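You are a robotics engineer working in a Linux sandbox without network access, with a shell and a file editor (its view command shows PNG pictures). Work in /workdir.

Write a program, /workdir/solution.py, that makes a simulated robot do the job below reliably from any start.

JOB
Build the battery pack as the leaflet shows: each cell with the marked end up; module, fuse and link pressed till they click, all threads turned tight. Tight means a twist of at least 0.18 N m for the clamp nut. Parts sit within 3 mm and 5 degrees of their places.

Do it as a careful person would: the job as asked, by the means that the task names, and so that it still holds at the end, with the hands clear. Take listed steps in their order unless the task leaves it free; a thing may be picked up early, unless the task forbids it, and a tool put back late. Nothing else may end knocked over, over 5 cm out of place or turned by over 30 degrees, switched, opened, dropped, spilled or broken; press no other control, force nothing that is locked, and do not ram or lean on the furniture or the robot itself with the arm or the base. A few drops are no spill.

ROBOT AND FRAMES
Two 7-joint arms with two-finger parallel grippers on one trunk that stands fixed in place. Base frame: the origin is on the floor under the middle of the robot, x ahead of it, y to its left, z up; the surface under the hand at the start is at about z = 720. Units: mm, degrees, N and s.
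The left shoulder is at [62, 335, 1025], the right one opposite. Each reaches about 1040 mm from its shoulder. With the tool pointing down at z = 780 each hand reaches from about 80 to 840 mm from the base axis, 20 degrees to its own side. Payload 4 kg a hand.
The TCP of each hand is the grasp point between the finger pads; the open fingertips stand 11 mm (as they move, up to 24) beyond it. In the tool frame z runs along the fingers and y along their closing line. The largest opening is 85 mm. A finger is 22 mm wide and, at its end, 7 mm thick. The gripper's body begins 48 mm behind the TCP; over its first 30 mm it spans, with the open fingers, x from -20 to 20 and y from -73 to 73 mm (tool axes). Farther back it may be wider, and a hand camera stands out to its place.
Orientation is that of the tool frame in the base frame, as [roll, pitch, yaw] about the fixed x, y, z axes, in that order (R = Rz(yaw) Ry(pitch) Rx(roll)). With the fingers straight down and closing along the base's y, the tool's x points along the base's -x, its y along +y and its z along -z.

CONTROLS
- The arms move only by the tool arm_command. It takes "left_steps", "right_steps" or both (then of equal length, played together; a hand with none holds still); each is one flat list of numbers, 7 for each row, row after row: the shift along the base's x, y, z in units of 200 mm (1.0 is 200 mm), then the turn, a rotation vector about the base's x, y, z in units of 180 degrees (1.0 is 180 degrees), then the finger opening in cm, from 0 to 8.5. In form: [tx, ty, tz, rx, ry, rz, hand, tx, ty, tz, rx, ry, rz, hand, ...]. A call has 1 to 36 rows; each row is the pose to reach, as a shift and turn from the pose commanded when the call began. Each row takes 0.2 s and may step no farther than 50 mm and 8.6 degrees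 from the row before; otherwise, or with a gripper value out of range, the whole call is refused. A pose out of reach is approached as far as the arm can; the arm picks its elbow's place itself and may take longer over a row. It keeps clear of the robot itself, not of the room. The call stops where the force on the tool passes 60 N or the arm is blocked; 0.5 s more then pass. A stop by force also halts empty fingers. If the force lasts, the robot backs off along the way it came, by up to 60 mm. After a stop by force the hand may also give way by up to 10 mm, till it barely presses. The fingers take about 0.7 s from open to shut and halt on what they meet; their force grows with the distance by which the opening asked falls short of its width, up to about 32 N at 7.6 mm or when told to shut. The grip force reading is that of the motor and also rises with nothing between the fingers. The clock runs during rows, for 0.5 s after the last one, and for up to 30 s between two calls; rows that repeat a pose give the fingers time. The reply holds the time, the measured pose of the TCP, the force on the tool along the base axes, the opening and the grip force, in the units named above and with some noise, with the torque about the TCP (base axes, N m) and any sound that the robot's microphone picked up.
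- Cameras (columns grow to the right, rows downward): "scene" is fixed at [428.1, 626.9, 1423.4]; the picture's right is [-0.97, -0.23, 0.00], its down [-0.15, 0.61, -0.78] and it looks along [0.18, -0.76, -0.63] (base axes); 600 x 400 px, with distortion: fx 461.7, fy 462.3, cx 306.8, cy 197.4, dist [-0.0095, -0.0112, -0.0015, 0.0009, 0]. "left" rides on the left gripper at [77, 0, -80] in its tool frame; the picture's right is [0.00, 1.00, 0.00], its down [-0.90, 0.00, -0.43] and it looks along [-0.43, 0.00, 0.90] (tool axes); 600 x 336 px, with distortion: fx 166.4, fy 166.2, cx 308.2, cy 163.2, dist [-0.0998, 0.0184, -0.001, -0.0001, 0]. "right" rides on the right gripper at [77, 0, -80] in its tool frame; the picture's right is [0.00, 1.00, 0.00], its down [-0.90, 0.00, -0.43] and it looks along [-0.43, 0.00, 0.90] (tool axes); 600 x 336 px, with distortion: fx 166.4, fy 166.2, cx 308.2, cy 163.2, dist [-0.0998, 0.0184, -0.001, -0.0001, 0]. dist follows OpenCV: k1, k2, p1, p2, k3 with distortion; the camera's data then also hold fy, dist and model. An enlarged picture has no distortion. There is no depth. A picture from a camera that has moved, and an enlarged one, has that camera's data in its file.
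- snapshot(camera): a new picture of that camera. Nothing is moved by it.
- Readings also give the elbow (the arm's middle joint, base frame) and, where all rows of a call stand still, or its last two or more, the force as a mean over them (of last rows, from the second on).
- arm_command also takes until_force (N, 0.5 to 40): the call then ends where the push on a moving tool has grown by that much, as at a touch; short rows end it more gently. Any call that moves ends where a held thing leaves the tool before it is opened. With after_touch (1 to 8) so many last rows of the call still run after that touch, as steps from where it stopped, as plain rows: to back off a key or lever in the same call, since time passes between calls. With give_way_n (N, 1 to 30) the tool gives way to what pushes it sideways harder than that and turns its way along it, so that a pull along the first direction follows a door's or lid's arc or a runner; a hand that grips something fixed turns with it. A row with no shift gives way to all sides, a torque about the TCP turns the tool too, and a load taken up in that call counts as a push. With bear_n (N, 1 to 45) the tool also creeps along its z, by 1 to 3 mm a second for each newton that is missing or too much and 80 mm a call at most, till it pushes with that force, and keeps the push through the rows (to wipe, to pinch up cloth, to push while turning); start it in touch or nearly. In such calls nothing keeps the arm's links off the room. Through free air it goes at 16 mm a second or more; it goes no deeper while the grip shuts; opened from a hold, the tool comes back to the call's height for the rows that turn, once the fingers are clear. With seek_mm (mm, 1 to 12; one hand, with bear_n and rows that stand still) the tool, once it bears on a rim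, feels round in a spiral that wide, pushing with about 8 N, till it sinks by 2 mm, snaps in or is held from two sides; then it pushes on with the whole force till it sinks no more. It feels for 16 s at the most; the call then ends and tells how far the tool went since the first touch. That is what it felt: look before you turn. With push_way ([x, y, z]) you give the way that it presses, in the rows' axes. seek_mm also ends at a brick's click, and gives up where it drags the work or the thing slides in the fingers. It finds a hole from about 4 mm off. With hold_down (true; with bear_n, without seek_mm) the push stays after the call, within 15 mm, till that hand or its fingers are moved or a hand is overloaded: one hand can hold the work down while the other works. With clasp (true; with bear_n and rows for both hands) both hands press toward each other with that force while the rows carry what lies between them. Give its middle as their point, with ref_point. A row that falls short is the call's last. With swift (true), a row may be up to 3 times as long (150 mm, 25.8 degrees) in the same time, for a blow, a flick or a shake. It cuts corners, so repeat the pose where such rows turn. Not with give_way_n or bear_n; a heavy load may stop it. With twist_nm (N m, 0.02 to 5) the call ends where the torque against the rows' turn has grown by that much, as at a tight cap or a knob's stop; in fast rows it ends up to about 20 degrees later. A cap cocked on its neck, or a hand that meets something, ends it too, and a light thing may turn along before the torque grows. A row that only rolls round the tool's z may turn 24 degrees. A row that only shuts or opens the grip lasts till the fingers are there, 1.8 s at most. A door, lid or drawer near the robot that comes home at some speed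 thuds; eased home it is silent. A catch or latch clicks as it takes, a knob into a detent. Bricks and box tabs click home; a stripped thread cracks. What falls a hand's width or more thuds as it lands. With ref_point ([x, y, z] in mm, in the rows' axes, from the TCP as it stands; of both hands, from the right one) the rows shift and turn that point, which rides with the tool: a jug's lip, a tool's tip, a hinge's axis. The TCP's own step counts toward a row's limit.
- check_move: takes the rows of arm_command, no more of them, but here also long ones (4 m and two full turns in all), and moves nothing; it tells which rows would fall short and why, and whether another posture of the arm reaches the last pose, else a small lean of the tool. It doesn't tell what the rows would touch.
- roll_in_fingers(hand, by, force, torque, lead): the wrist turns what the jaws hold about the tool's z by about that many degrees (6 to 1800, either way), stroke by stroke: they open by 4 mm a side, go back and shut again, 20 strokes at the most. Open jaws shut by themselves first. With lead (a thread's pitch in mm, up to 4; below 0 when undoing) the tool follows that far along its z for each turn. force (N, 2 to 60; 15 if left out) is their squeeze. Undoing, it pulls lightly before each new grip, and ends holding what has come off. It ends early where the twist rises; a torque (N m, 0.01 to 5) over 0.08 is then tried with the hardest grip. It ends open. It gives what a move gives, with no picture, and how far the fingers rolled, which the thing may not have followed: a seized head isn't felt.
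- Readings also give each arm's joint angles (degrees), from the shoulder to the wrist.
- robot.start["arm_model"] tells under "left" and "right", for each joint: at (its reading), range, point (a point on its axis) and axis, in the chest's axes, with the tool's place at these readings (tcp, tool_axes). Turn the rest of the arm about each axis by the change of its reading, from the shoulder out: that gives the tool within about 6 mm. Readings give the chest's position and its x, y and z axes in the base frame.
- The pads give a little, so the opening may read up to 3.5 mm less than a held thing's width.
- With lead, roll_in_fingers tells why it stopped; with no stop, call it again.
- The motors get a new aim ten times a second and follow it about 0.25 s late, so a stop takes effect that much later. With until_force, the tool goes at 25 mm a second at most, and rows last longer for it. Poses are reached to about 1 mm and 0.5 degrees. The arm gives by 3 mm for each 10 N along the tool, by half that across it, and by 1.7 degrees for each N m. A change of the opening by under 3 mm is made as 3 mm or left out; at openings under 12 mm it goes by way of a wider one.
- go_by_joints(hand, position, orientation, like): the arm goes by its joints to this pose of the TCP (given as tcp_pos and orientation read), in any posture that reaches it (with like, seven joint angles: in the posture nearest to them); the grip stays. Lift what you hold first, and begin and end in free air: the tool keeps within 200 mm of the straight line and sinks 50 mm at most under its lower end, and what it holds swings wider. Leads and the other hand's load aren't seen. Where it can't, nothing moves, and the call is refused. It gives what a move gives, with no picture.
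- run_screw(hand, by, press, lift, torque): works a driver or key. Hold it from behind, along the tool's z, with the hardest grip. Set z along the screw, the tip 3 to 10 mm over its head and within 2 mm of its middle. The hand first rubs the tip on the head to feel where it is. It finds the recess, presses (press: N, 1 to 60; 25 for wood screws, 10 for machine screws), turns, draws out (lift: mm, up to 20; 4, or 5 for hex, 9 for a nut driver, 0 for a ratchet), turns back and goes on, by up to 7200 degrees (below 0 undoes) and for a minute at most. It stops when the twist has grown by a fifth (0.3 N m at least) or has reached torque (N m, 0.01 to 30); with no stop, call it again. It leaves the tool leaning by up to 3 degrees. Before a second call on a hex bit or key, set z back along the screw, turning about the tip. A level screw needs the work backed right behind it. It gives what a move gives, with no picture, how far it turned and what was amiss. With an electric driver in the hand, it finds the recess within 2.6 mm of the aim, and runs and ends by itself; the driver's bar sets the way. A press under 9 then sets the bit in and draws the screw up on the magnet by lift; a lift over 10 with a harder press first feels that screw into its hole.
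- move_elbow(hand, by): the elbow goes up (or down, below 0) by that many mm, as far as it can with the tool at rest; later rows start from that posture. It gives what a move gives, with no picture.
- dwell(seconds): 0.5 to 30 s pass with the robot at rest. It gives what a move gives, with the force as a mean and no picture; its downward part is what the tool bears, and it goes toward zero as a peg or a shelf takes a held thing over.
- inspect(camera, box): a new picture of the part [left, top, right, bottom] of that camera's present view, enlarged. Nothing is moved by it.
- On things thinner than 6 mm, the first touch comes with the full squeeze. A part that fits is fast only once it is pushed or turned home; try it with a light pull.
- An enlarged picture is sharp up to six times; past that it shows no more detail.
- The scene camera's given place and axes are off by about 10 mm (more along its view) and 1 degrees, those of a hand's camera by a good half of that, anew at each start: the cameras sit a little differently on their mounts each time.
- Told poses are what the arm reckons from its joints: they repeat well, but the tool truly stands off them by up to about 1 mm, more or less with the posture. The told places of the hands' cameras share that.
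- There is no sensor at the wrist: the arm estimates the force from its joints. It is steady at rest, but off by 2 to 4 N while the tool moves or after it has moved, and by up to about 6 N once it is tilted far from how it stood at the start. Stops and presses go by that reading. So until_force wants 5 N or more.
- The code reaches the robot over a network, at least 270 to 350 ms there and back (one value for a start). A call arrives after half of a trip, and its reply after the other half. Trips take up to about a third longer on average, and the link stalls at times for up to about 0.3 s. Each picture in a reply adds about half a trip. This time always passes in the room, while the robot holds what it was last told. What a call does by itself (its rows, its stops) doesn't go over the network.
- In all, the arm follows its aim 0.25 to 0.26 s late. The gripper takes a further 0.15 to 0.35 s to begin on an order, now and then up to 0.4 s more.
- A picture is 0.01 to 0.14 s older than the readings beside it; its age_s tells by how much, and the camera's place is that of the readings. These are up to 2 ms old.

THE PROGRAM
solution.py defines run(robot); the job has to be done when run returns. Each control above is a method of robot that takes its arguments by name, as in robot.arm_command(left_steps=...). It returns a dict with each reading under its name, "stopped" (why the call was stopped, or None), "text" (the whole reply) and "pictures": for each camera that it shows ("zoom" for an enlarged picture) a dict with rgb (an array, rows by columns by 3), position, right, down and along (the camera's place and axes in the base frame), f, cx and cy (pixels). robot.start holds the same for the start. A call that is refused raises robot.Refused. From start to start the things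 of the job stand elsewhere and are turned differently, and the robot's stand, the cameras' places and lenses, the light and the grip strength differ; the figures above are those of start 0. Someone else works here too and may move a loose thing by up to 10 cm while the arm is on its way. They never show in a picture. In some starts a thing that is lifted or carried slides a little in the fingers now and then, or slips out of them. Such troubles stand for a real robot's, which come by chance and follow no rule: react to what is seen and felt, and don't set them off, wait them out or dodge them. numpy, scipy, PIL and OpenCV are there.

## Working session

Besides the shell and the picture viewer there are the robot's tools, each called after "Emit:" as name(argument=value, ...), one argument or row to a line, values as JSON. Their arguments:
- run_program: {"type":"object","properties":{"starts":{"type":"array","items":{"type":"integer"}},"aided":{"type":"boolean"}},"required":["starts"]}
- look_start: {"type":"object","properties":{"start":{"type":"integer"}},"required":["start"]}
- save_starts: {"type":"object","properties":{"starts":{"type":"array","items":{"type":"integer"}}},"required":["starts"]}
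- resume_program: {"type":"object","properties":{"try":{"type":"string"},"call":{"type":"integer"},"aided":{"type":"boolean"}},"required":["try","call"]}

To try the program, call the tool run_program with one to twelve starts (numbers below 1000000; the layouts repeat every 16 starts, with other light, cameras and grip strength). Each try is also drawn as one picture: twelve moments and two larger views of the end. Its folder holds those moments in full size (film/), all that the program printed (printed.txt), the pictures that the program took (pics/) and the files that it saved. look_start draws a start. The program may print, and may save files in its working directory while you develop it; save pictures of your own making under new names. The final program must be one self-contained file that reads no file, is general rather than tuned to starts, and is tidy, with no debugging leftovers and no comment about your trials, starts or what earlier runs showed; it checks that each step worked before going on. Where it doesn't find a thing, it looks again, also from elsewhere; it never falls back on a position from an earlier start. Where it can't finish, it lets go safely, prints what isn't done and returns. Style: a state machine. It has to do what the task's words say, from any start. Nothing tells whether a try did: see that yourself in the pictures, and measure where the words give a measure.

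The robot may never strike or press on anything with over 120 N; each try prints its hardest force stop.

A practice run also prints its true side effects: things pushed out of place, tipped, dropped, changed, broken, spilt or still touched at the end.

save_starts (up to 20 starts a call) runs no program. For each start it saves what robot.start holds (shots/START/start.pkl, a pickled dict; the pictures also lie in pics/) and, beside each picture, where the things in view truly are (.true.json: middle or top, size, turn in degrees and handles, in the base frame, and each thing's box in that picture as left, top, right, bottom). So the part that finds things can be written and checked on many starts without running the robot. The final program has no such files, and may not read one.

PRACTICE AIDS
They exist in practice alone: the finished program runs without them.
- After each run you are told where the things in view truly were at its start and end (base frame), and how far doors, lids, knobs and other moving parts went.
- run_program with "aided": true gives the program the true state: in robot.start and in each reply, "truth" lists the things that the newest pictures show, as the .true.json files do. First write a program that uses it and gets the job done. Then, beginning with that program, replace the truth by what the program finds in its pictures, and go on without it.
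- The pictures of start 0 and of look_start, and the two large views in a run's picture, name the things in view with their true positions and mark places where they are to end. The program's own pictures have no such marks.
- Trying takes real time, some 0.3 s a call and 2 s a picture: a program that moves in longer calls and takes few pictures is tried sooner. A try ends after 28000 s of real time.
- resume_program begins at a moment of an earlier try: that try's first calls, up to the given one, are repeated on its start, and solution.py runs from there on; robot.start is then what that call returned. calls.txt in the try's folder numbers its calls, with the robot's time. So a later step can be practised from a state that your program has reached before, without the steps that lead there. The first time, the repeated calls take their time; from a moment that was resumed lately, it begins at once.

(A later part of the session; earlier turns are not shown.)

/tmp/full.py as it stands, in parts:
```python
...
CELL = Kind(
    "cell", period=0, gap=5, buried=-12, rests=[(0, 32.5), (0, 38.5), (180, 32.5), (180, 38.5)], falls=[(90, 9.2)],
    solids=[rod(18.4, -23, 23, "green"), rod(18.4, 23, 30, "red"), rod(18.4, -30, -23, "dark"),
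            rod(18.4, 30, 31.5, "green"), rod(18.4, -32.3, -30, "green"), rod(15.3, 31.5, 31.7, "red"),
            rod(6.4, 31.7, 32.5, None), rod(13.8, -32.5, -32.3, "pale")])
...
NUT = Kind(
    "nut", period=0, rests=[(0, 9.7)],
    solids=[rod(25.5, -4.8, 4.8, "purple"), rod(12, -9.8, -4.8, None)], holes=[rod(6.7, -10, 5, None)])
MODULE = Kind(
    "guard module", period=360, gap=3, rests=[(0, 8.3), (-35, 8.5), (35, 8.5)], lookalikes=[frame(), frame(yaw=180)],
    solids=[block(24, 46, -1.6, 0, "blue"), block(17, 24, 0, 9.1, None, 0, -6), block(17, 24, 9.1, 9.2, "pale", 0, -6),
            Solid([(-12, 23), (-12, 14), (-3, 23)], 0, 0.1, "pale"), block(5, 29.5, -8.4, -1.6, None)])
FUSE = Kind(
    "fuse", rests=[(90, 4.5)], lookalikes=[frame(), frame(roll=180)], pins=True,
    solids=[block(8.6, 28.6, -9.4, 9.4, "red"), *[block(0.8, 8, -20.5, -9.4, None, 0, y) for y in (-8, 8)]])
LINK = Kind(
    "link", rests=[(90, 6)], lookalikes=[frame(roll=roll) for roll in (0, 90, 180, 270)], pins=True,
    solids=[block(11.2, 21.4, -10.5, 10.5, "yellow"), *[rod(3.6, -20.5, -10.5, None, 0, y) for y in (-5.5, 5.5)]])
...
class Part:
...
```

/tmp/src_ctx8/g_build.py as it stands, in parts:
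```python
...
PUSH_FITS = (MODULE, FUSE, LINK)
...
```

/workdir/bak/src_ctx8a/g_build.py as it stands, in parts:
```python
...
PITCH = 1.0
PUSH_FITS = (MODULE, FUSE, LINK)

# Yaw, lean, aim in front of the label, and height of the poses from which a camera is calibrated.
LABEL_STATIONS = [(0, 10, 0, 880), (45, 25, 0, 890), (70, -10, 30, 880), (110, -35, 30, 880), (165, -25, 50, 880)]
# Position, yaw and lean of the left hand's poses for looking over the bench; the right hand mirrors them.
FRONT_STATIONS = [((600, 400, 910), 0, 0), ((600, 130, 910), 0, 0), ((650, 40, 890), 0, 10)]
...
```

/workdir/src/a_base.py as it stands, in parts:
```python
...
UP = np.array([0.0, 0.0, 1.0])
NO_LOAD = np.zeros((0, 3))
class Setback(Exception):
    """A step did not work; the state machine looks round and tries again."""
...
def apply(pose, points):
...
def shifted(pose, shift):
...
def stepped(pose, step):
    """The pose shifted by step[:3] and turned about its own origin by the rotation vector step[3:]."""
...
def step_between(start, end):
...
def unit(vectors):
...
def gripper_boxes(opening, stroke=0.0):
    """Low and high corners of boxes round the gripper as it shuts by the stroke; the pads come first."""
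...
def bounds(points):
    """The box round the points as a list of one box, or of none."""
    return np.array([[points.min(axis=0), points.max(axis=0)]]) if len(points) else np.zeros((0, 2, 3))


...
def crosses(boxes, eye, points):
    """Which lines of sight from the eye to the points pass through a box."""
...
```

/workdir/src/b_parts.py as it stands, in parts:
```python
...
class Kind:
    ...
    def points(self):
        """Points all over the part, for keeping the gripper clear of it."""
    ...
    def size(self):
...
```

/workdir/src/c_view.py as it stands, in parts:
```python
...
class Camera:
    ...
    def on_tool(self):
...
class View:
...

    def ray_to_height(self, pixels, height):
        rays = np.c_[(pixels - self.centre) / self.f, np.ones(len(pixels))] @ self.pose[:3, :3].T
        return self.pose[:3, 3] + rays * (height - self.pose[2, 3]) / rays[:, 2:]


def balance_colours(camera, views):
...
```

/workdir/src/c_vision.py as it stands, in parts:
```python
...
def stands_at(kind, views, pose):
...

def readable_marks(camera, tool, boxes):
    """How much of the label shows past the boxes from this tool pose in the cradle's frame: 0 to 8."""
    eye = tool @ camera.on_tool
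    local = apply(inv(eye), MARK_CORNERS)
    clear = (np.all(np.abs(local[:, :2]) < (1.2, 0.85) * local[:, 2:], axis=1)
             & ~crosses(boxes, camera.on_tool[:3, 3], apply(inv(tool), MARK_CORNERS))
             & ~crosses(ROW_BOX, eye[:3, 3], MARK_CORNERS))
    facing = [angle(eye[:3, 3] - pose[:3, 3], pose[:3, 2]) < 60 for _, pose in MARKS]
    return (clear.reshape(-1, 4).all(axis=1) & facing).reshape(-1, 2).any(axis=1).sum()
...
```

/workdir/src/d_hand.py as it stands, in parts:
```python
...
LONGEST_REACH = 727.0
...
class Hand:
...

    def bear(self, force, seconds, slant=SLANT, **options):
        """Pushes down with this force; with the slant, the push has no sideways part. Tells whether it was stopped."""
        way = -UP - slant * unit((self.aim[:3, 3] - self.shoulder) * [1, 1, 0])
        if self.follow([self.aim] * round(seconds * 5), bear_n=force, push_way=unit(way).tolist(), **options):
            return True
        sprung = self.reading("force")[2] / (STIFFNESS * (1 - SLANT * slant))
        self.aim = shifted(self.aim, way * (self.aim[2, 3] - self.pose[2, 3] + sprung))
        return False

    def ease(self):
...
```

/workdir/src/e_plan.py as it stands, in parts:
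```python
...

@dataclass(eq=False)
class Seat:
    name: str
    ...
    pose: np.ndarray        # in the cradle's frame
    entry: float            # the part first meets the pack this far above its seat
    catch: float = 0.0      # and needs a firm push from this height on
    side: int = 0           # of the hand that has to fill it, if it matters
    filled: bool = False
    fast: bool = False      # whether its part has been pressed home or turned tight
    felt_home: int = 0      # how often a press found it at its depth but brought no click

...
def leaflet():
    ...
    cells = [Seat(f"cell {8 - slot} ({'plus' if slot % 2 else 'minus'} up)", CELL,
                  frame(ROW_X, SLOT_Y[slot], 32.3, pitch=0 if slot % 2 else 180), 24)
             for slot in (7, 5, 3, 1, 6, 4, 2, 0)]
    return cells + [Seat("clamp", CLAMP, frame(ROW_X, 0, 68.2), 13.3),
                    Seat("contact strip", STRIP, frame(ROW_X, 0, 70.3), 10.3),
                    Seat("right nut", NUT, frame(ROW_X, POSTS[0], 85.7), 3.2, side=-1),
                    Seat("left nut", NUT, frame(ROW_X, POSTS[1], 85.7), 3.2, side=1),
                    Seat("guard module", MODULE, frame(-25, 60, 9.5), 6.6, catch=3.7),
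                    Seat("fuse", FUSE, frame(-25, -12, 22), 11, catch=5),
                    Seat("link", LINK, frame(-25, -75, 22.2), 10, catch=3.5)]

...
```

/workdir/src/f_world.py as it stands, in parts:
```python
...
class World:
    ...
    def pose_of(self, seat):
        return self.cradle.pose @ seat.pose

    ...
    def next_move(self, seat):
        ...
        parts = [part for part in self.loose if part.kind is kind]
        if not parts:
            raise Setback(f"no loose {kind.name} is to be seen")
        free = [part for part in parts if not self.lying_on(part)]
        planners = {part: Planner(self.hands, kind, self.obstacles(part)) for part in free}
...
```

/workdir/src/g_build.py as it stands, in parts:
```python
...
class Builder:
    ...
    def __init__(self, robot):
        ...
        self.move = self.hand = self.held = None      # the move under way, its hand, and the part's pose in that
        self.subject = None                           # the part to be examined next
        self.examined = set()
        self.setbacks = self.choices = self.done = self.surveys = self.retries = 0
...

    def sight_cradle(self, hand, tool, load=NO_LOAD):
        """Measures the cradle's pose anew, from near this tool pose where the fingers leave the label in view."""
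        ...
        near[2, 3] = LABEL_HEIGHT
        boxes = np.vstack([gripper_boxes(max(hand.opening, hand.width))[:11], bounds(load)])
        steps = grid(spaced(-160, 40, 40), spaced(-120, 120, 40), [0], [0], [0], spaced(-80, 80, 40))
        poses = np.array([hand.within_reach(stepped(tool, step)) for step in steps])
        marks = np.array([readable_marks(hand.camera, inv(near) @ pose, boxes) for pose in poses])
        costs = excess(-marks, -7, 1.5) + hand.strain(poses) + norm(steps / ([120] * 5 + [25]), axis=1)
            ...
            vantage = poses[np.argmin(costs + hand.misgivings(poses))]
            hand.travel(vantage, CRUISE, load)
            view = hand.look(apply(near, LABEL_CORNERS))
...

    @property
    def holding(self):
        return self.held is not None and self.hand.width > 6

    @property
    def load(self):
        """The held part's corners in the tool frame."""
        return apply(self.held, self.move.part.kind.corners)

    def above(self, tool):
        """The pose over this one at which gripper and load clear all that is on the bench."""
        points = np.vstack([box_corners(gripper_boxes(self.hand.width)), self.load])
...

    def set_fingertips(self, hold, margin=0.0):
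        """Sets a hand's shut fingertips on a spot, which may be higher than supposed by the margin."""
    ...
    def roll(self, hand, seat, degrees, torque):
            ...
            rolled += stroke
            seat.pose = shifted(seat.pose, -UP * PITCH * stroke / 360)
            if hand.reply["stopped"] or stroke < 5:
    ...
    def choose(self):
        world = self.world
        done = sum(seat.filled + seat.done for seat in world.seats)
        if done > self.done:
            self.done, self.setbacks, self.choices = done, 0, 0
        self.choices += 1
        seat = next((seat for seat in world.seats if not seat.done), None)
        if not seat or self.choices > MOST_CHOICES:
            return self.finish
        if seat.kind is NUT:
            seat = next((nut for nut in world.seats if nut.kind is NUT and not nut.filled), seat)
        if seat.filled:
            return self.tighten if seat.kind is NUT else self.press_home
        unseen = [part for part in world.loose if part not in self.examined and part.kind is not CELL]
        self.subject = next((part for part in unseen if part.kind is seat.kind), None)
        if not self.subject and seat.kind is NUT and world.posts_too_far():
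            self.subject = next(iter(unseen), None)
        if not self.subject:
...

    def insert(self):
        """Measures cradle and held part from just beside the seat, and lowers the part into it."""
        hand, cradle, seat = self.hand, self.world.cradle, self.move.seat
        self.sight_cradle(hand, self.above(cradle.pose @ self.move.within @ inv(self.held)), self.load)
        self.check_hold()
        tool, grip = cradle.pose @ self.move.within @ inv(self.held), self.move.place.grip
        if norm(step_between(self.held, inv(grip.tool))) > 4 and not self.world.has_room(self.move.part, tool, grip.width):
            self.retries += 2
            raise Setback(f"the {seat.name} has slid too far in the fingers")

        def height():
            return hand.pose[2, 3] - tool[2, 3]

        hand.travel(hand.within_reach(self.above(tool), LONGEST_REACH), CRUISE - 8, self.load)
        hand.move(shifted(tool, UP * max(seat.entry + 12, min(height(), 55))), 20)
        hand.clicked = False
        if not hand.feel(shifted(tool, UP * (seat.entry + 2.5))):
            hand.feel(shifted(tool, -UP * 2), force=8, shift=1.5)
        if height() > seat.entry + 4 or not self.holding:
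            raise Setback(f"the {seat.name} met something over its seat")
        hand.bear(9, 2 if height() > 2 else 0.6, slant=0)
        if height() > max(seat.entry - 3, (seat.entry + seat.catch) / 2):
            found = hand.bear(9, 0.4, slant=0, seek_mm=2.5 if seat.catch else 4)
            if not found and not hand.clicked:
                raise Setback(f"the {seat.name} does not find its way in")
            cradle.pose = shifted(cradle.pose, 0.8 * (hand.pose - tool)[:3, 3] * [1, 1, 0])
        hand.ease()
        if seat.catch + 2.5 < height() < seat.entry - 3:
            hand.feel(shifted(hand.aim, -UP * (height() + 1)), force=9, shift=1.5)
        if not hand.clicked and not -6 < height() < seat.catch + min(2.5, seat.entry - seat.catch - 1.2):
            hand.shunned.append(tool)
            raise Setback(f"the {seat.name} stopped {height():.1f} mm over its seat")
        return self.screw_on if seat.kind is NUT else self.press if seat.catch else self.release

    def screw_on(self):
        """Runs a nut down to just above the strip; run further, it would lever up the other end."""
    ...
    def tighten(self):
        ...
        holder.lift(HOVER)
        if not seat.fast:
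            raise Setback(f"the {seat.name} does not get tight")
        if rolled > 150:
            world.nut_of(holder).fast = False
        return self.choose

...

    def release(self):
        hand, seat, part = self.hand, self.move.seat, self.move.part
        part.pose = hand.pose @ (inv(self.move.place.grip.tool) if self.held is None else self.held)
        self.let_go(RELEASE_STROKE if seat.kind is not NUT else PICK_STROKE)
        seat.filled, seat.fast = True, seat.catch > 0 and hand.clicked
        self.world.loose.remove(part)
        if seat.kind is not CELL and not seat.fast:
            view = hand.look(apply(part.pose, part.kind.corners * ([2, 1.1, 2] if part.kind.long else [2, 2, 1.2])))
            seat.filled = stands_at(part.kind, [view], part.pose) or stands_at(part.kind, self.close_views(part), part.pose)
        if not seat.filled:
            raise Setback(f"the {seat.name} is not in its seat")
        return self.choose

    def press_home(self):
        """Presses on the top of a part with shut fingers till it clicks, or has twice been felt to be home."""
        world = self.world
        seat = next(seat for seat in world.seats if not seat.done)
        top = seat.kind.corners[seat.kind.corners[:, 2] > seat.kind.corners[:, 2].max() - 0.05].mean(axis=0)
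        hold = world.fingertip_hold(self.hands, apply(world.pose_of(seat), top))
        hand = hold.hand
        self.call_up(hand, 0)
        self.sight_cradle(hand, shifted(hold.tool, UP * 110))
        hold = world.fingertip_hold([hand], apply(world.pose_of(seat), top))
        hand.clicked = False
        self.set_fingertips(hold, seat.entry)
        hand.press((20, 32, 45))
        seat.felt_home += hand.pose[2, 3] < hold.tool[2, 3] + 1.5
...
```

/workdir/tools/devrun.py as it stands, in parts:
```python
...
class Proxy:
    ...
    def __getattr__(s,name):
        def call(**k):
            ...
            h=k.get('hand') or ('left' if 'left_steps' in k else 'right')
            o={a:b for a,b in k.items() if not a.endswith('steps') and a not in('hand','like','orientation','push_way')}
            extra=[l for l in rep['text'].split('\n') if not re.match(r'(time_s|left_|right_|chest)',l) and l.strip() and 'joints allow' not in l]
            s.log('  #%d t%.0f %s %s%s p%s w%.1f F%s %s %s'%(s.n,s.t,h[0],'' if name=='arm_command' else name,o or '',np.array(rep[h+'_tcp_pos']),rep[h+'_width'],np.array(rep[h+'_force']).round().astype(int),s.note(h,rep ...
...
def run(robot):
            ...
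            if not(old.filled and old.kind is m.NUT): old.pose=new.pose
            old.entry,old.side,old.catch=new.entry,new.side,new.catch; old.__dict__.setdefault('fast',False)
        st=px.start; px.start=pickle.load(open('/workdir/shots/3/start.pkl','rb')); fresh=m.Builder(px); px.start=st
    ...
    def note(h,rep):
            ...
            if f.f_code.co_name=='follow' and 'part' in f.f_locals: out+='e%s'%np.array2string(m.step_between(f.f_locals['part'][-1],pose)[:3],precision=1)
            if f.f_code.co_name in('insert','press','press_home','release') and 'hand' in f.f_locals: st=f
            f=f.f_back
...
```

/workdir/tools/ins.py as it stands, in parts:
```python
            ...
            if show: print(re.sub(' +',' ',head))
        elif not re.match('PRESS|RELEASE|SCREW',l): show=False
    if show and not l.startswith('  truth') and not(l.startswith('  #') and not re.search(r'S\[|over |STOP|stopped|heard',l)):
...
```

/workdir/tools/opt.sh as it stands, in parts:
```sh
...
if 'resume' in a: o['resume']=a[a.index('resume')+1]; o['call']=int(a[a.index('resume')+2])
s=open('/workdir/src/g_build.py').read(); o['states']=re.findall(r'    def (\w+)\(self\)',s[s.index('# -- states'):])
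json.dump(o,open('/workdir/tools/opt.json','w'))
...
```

```bash
cd /workdir; cp -r src bak/src_ctx11a; python3 - <<'P'
import re
def sub(f,a,b,n=1):
    s=open(f).read(); assert s.count(a)>=1,(f,a); 
    if n==1: assert s.count(a)==1,(f,a,s.count(a))
    open(f,'w').write(s.replace(a,b))
E='src/e_plan.py'; G='src/g_build.py'; D='src/d_hand.py'; V='src/c_vision.py'; C='src/c_view.py'
sub(E,'''    entry: float            # the part first meets the pack this far above its seat
    catch: float = 0.0      # and needs a firm push from this height on
''','''    rim: float              # the part first meets the pack this far above its seat
    mouth: float            # and has found its way in below this height
''')
sub(E,'''pitch=0 if slot % 2 else 180), 24)''','''pitch=0 if slot % 2 else 180), 24, 18)''')
sub(E,'68.2), 13.3)','68.2), 13.3, 3)'); sub(E,'70.3), 10.3)','70.3), 10.3, 3)')
sub(E,'85.7), 3.2, side','85.7), 3.2, 2.3, side',2)
sub(E,'9.5), 6.6, catch=3.7)','9.5), 7.2, 5)'); sub(E,'22), 11, catch=5)','22), 11.2, 8)'); sub(E,'22.2), 10, catch=3.5)','22.2), 10, 6)')
sub(E,'''@dataclass(eq=False)
class Seat:''','''PUSH_FITS = (MODULE, FUSE, LINK)


@dataclass(eq=False)
class Seat:''')
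sub(D,'''    def bear(self, force, seconds, slant=SLANT, **options):
        """Pushes down with this force; with the slant, the push has no sideways part. Tells whether it was stopped."""
        way = -UP - slant * unit((self.aim[:3, 3] - self.shoulder) * [1, 1, 0])
        if self.follow([self.aim] * round(seconds * 5), bear_n=force, push_way=unit(way).tolist(), **options):
            return True
        sprung = self.reading("force")[2] / (STIFFNESS * (1 - SLANT * slant))
        self.aim = shifted(self.aim, way * (self.aim[2, 3] - self.pose[2, 3] + sprung))
        return False
''','''    def bear(self, force, seconds, slant=SLANT, sway=(), **options):
        """Pushes down with this force, first through the poses of the sway. The slant keeps the push upright."""
        way = -UP - slant * unit((self.aim[:3, 3] - self.shoulder) * [1, 1, 0])
        poses = [*sway, *[self.aim] * round(seconds * 5)]
        if not self.follow(poses, bear_n=force, push_way=unit(way).tolist(), **options):
            sprung = self.reading("force")[2] / (STIFFNESS * (1 - SLANT * slant))
            self.aim = shifted(self.aim, way * (self.aim[2, 3] - self.pose[2, 3] + sprung))

    def rock(self, foot, size):
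        """Tilts a held part to and fro about its foot under a light push, which walks it in where it jams."""
        tilts = [np.r_[0, 0, 0, way * min(1.5, 60 / span) * axis]
                 for axis, span in zip(foot[:3, :2].T, size[1::-1]) for way in (1, 1, -1, -1) * 2]
        self.bear(8, 0.6, slant=0, sway=[stepped(foot, tilt) @ inv(foot) @ self.aim for tilt in tilts])
''')
sub(V,'''def readable_marks(camera, tool, boxes):
    """How much of the label shows past the boxes from this tool pose in the cradle's frame: 0 to 8."""
    eye = tool @ camera.on_tool
    local = apply(inv(eye), MARK_CORNERS)
    clear = (np.all(np.abs(local[:, :2]) < (1.2, 0.85) * local[:, 2:], axis=1)
             & ~crosses(boxes, camera.on_tool[:3, 3], apply(inv(tool), MARK_CORNERS))
             & ~crosses(ROW_BOX, eye[:3, 3], MARK_CORNERS))
''','''def readable_marks(camera, tool, screens):
    """How much of the label shows from this tool pose in the cradle's frame: 0 to 8.

    A screen is a frame that rides on the tool, with the boxes in it that block the view.
    """
    eye = tool @ camera.on_tool
    local = apply(inv(eye), MARK_CORNERS)
    clear = np.all(np.abs(local[:, :2]) < (1.2, 0.85) * local[:, 2:], axis=1)
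    for pose, boxes in [(np.eye(4), ROW_BOX)] + [(tool @ pose, boxes) for pose, boxes in screens]:
        clear &= ~crosses(boxes, apply(inv(pose), eye[:3, 3]), apply(inv(pose), MARK_CORNERS))
''')
sub(C,'''
    def ray_to_height(self, pixels, height):
        rays = np.c_[(pixels - self.centre) / self.f, np.ones(len(pixels))] @ self.pose[:3, :3].T
        return self.pose[:3, 3] + rays * (height - self.pose[2, 3]) / rays[:, 2:]
''','')
sub('src/a_base.py','''    """The box round the points as a list of one box, or of none."""
    return np.array([[points.min(axis=0), points.max(axis=0)]]) if len(points) else np.zeros((0, 2, 3))
''','''    """The box round the points, as a list of one box."""
    return np.array([[points.min(axis=0), points.max(axis=0)]])
''')
sub(G,'def sight_cradle(self, hand, tool, load=NO_LOAD):','def sight_cradle(self, hand, tool):')
sub(G,'''        boxes = np.vstack([gripper_boxes(max(hand.opening, hand.width))[:11], bounds(load)])
''','''        screens = [(np.eye(4), gripper_boxes(max(hand.opening, hand.width))[:11])]
        screens += [(self.held, bounds(self.move.part.kind.corners))] if self.holding else []
''')
sub(G,'inv(near) @ pose, boxes)','inv(near) @ pose, screens)')
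sub(G,'hand.travel(vantage, CRUISE, load)','hand.travel(vantage, CRUISE, self.load)')
sub(G,'''        return apply(self.held, self.move.part.kind.corners)
''','''        return apply(self.held, self.move.part.kind.corners) if self.holding else NO_LOAD
''')
s=open(G).read()
a=s.index('    def insert(self):'); b=s.index('    def screw_on(self):')
s=s[:a]+'''    def insert(self):
        """Measures cradle and held part from just beside the seat, and lowers the part till it touches."""
        hand, cradle, seat = self.hand, self.world.cradle, self.move.seat
        self.sight_cradle(hand, self.above(self.goal))
        self.check_hold()
        tool, grip = self.goal, self.move.place.grip
        slid = norm(step_between(self.held, inv(grip.tool))) > 4
        if slid and not self.world.has_room(self.move.part, tool, grip.width):
            self.retries += 2
            raise Setback(f"the {seat.name} has slid too far in the fingers")
        hand.travel(hand.within_reach(self.above(tool), LONGEST_REACH), CRUISE - 8, self.load)
        hand.move(shifted(tool, UP * max(seat.rim + 12, min(self.height, 55))), 20)
        hand.clicked = False
        if not hand.feel(shifted(tool, UP * (seat.rim + 2.5))):
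            hand.feel(shifted(tool, -UP * 2), force=8, shift=1.5)
        if not self.holding or self.height > seat.rim + 4:
            raise Setback(f"the {seat.name} met something over its seat")
        return self.work_in

    def work_in(self):
        """Rocks the part under a light push, and feels round for the way in if that is not enough."""
        hand, cradle, seat = self.hand, self.world.cradle, self.move.seat
        mouth = max(seat.mouth, self.height - (seat.rim - seat.mouth) - 0.7)
        self.settle()
        if self.height > mouth and not hand.clicked:
            hand.bear(9, 0.4, slant=0, seek_mm=2.5 if seat.kind in PUSH_FITS else 4)
            cradle.pose = shifted(cradle.pose, 0.8 * (hand.pose - self.goal)[:3, 3] * [1, 1, 0])
            self.settle()
        hand.ease()
        if not hand.clicked and not -6 < self.height < mouth:
            hand.shunned.append(self.goal)
            raise Setback(f"the {seat.name} stopped {self.height:.1f} mm over its seat")
        return self.screw_on if seat.kind is NUT else self.press if seat.kind in PUSH_FITS else self.release

'''+s[b:]
s=s.replace('''    def above(self, tool):''','''    @property
    def goal(self):
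        """The tool pose at which the held part is in its seat."""
        return self.world.cradle.pose @ self.move.within @ inv(self.held)

    @property
    def height(self):
        """How far the held part is above its seat."""
        return self.hand.pose[2, 3] - self.goal[2, 3]

    def above(self, tool):''')
s=s.replace('''    def set_fingertips(self, hold''','''    def settle(self):
        """Pushes the held part down lightly, rocking it unless it is nearly at the bottom."""
        kind, pose = self.move.part.kind, self.hand.pose @ self.held
        if self.height > 2:
            self.hand.rock(shifted(pose, UP * (apply(pose, kind.corners)[:, 2].min() - pose[2, 3])), kind.size)
        else:
            self.hand.bear(9, 0.6, slant=0)

    def set_fingertips(self, hold''')
a=s.index('    def release(self):'); b=s.index('    def press_home(self):')
s=s[:a]+'''    def release(self):
        hand, seat, part = self.hand, self.move.seat, self.move.part
        part.pose = hand.pose @ (inv(self.move.place.grip.tool) if self.held is None else self.held)
        self.let_go(RELEASE_STROKE if seat.kind is not NUT else PICK_STROKE)
        self.world.loose.remove(part)
        seat.fast = seat.kind in PUSH_FITS and hand.clicked
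        view = hand.look(apply(part.pose, part.kind.corners * ([2, 1.1, 2] if part.kind.long else [2, 2, 1.2])))
        seat.filled = stands_at(part.kind, [view], part.pose) or seat.fast or seat.kind is CELL
        return self.choose if seat.filled else self.check_seat

    def check_seat(self):
        """Looks closely at the seat: its part is in it, lies askew on it and counts as loose, or is gone."""
        seat = self.seat
        part = Part(seat.kind, shifted(self.world.pose_of(seat), UP * min(seat.mouth / 2, 2)))
        views = self.close_views(part)
        seat.filled = stands_at(part.kind, views, part.pose)
        if not seat.filled:
            lean = 2 if part.kind.long else 8
            part.pose, share = fit_outline(part.kind, views, part.pose, [3, 3, 5, lean, 8, lean / 2], reach=4)
            if share < 0.45:
                raise Setback(f"the {seat.name} is not in its seat")
            self.world.loose.append(part)
            self.examined.add(part)
        return self.choose

'''+s[b:]
s=s.replace('''        world = self.world
        seat = next(seat for seat in world.seats if not seat.done)
        top =''','''        world, seat = self.world, self.seat
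        top =''')
s=s.replace('hold, seat.entry)','hold, seat.rim)')
s=s.replace('''        if not seat.fast:
            hand.shunned.append(hold.tool)
            raise Setback(f"the {seat.name} does not click home")
        return self.choose
''','''        if not seat.fast:
            hand.shunned.append(hold.tool)
        return self.choose if seat.fast else self.check_seat
''')
s=s.replace('''        seat = next((seat for seat in world.seats if not seat.done), None)
        if not seat or self.choices > MOST_CHOICES:
            return self.finish
        if seat.kind is NUT:
            seat = next((nut for nut in world.seats if nut.kind is NUT and not nut.filled), seat)
        if seat.filled:
            return self.tighten if seat.kind is NUT else self.press_home
''','''        seat = next((seat for seat in world.seats if not seat.done), None)
        if not seat or self.choices > MOST_CHOICES:
            return self.finish
        if seat.kind is NUT:
            seat = next((nut for nut in world.seats if nut.kind is NUT and not nut.filled), seat)
        self.seat = seat
        if seat.filled:
            return self.tighten if seat.kind is NUT else self.press_home
        if all(part.kind is not seat.kind for part in world.loose):
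            return self.check_seat
''')
s=s.replace('''        self.subject = None                           # the part to be examined next
''','''        self.seat = self.subject = None               # the seat being worked on, and the part to be examined next
''')
open(G,'w').write(s)
sub('src/f_world.py','''        if not parts:
            raise Setback(f"no loose {kind.name} is to be seen")
''','')
sub('tools/devrun.py',"old.entry,old.side,old.catch=new.entry,new.side,new.catch;","old.rim,old.side,old.mouth=new.rim,new.side,new.mouth;")
sub('tools/devrun.py',"in('insert','press','press_home','release')","in('insert','work_in','press','press_home','release')")
sub('tools/devrun.py',"not in('hand','like','orientation','push_way')}","not in('hand','like','orientation','push_way')}\n            if 'bear_n' in o and len(k.get(h+'_steps',[]))==19*7: o={'rock':8}")
sub('tools/ins.py',"PRESS|RELEASE|SCREW","PRESS|RELEASE|SCREW|WORK|CHECK")
P
tools/build.sh
```

```text
undefined set()
unused []
self attrs unknown {'__dict__'}
2020 lines; over 120: 16
```

```bash
cd /workdir; cat > tools/ed.py <<'P'
E='/workdir/src/e_plan.py'; G='/workdir/src/g_build.py'; D='/workdir/src/d_hand.py'; V='/workdir/src/c_vision.py'; C='/workdir/src/c_view.py'
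A='/workdir/src/a_base.py'; B='/workdir/src/b_parts.py'; Z='/workdir/src/c_zbench.py'; W='/workdir/src/f_world.py'
def sub(f,a,b,n=1):
    s=open(f).read(); assert s.count(a)==n,(f,a,s.count(a)); open(f,'w').write(s.replace(a,b))
def between(f,a,b,new):
    s=open(f).read(); i=s.index(a); j=s.index(b,i+1); open(f,'w').write(s[:i]+new+s[j:])
P
PYTHONPATH=tools python3 - <<'P'
from ed import *
sub(E,'''    felt_home: int = 0 ''','''    run_down: float = 0.0   # how far its nut has been screwed on
    felt_home: int = 0 ''')
sub(W,'return self.cradle.pose @ seat.pose','return shifted(self.cradle.pose @ seat.pose, -UP * seat.run_down)')
sub(G,'seat.pose = shifted(seat.pose, -UP * PITCH * stroke / 360)','seat.run_down += PITCH * stroke / 360')
sub(G,'''        if not seat.filled:
            lean = 2''','''        if not seat.filled:
            seat.run_down = 0.0
            lean = 2''')
sub('/workdir/tools/devrun.py',"old.__dict__.setdefault('fast',False)","old.__dict__.setdefault('fast',False); old.__dict__.setdefault('run_down',0.0)")
P
tools/build.sh; tools/opt.sh
```

```text
undefined set()
unused []
self attrs unknown {'__dict__'}
2022 lines; over 120: 16
```

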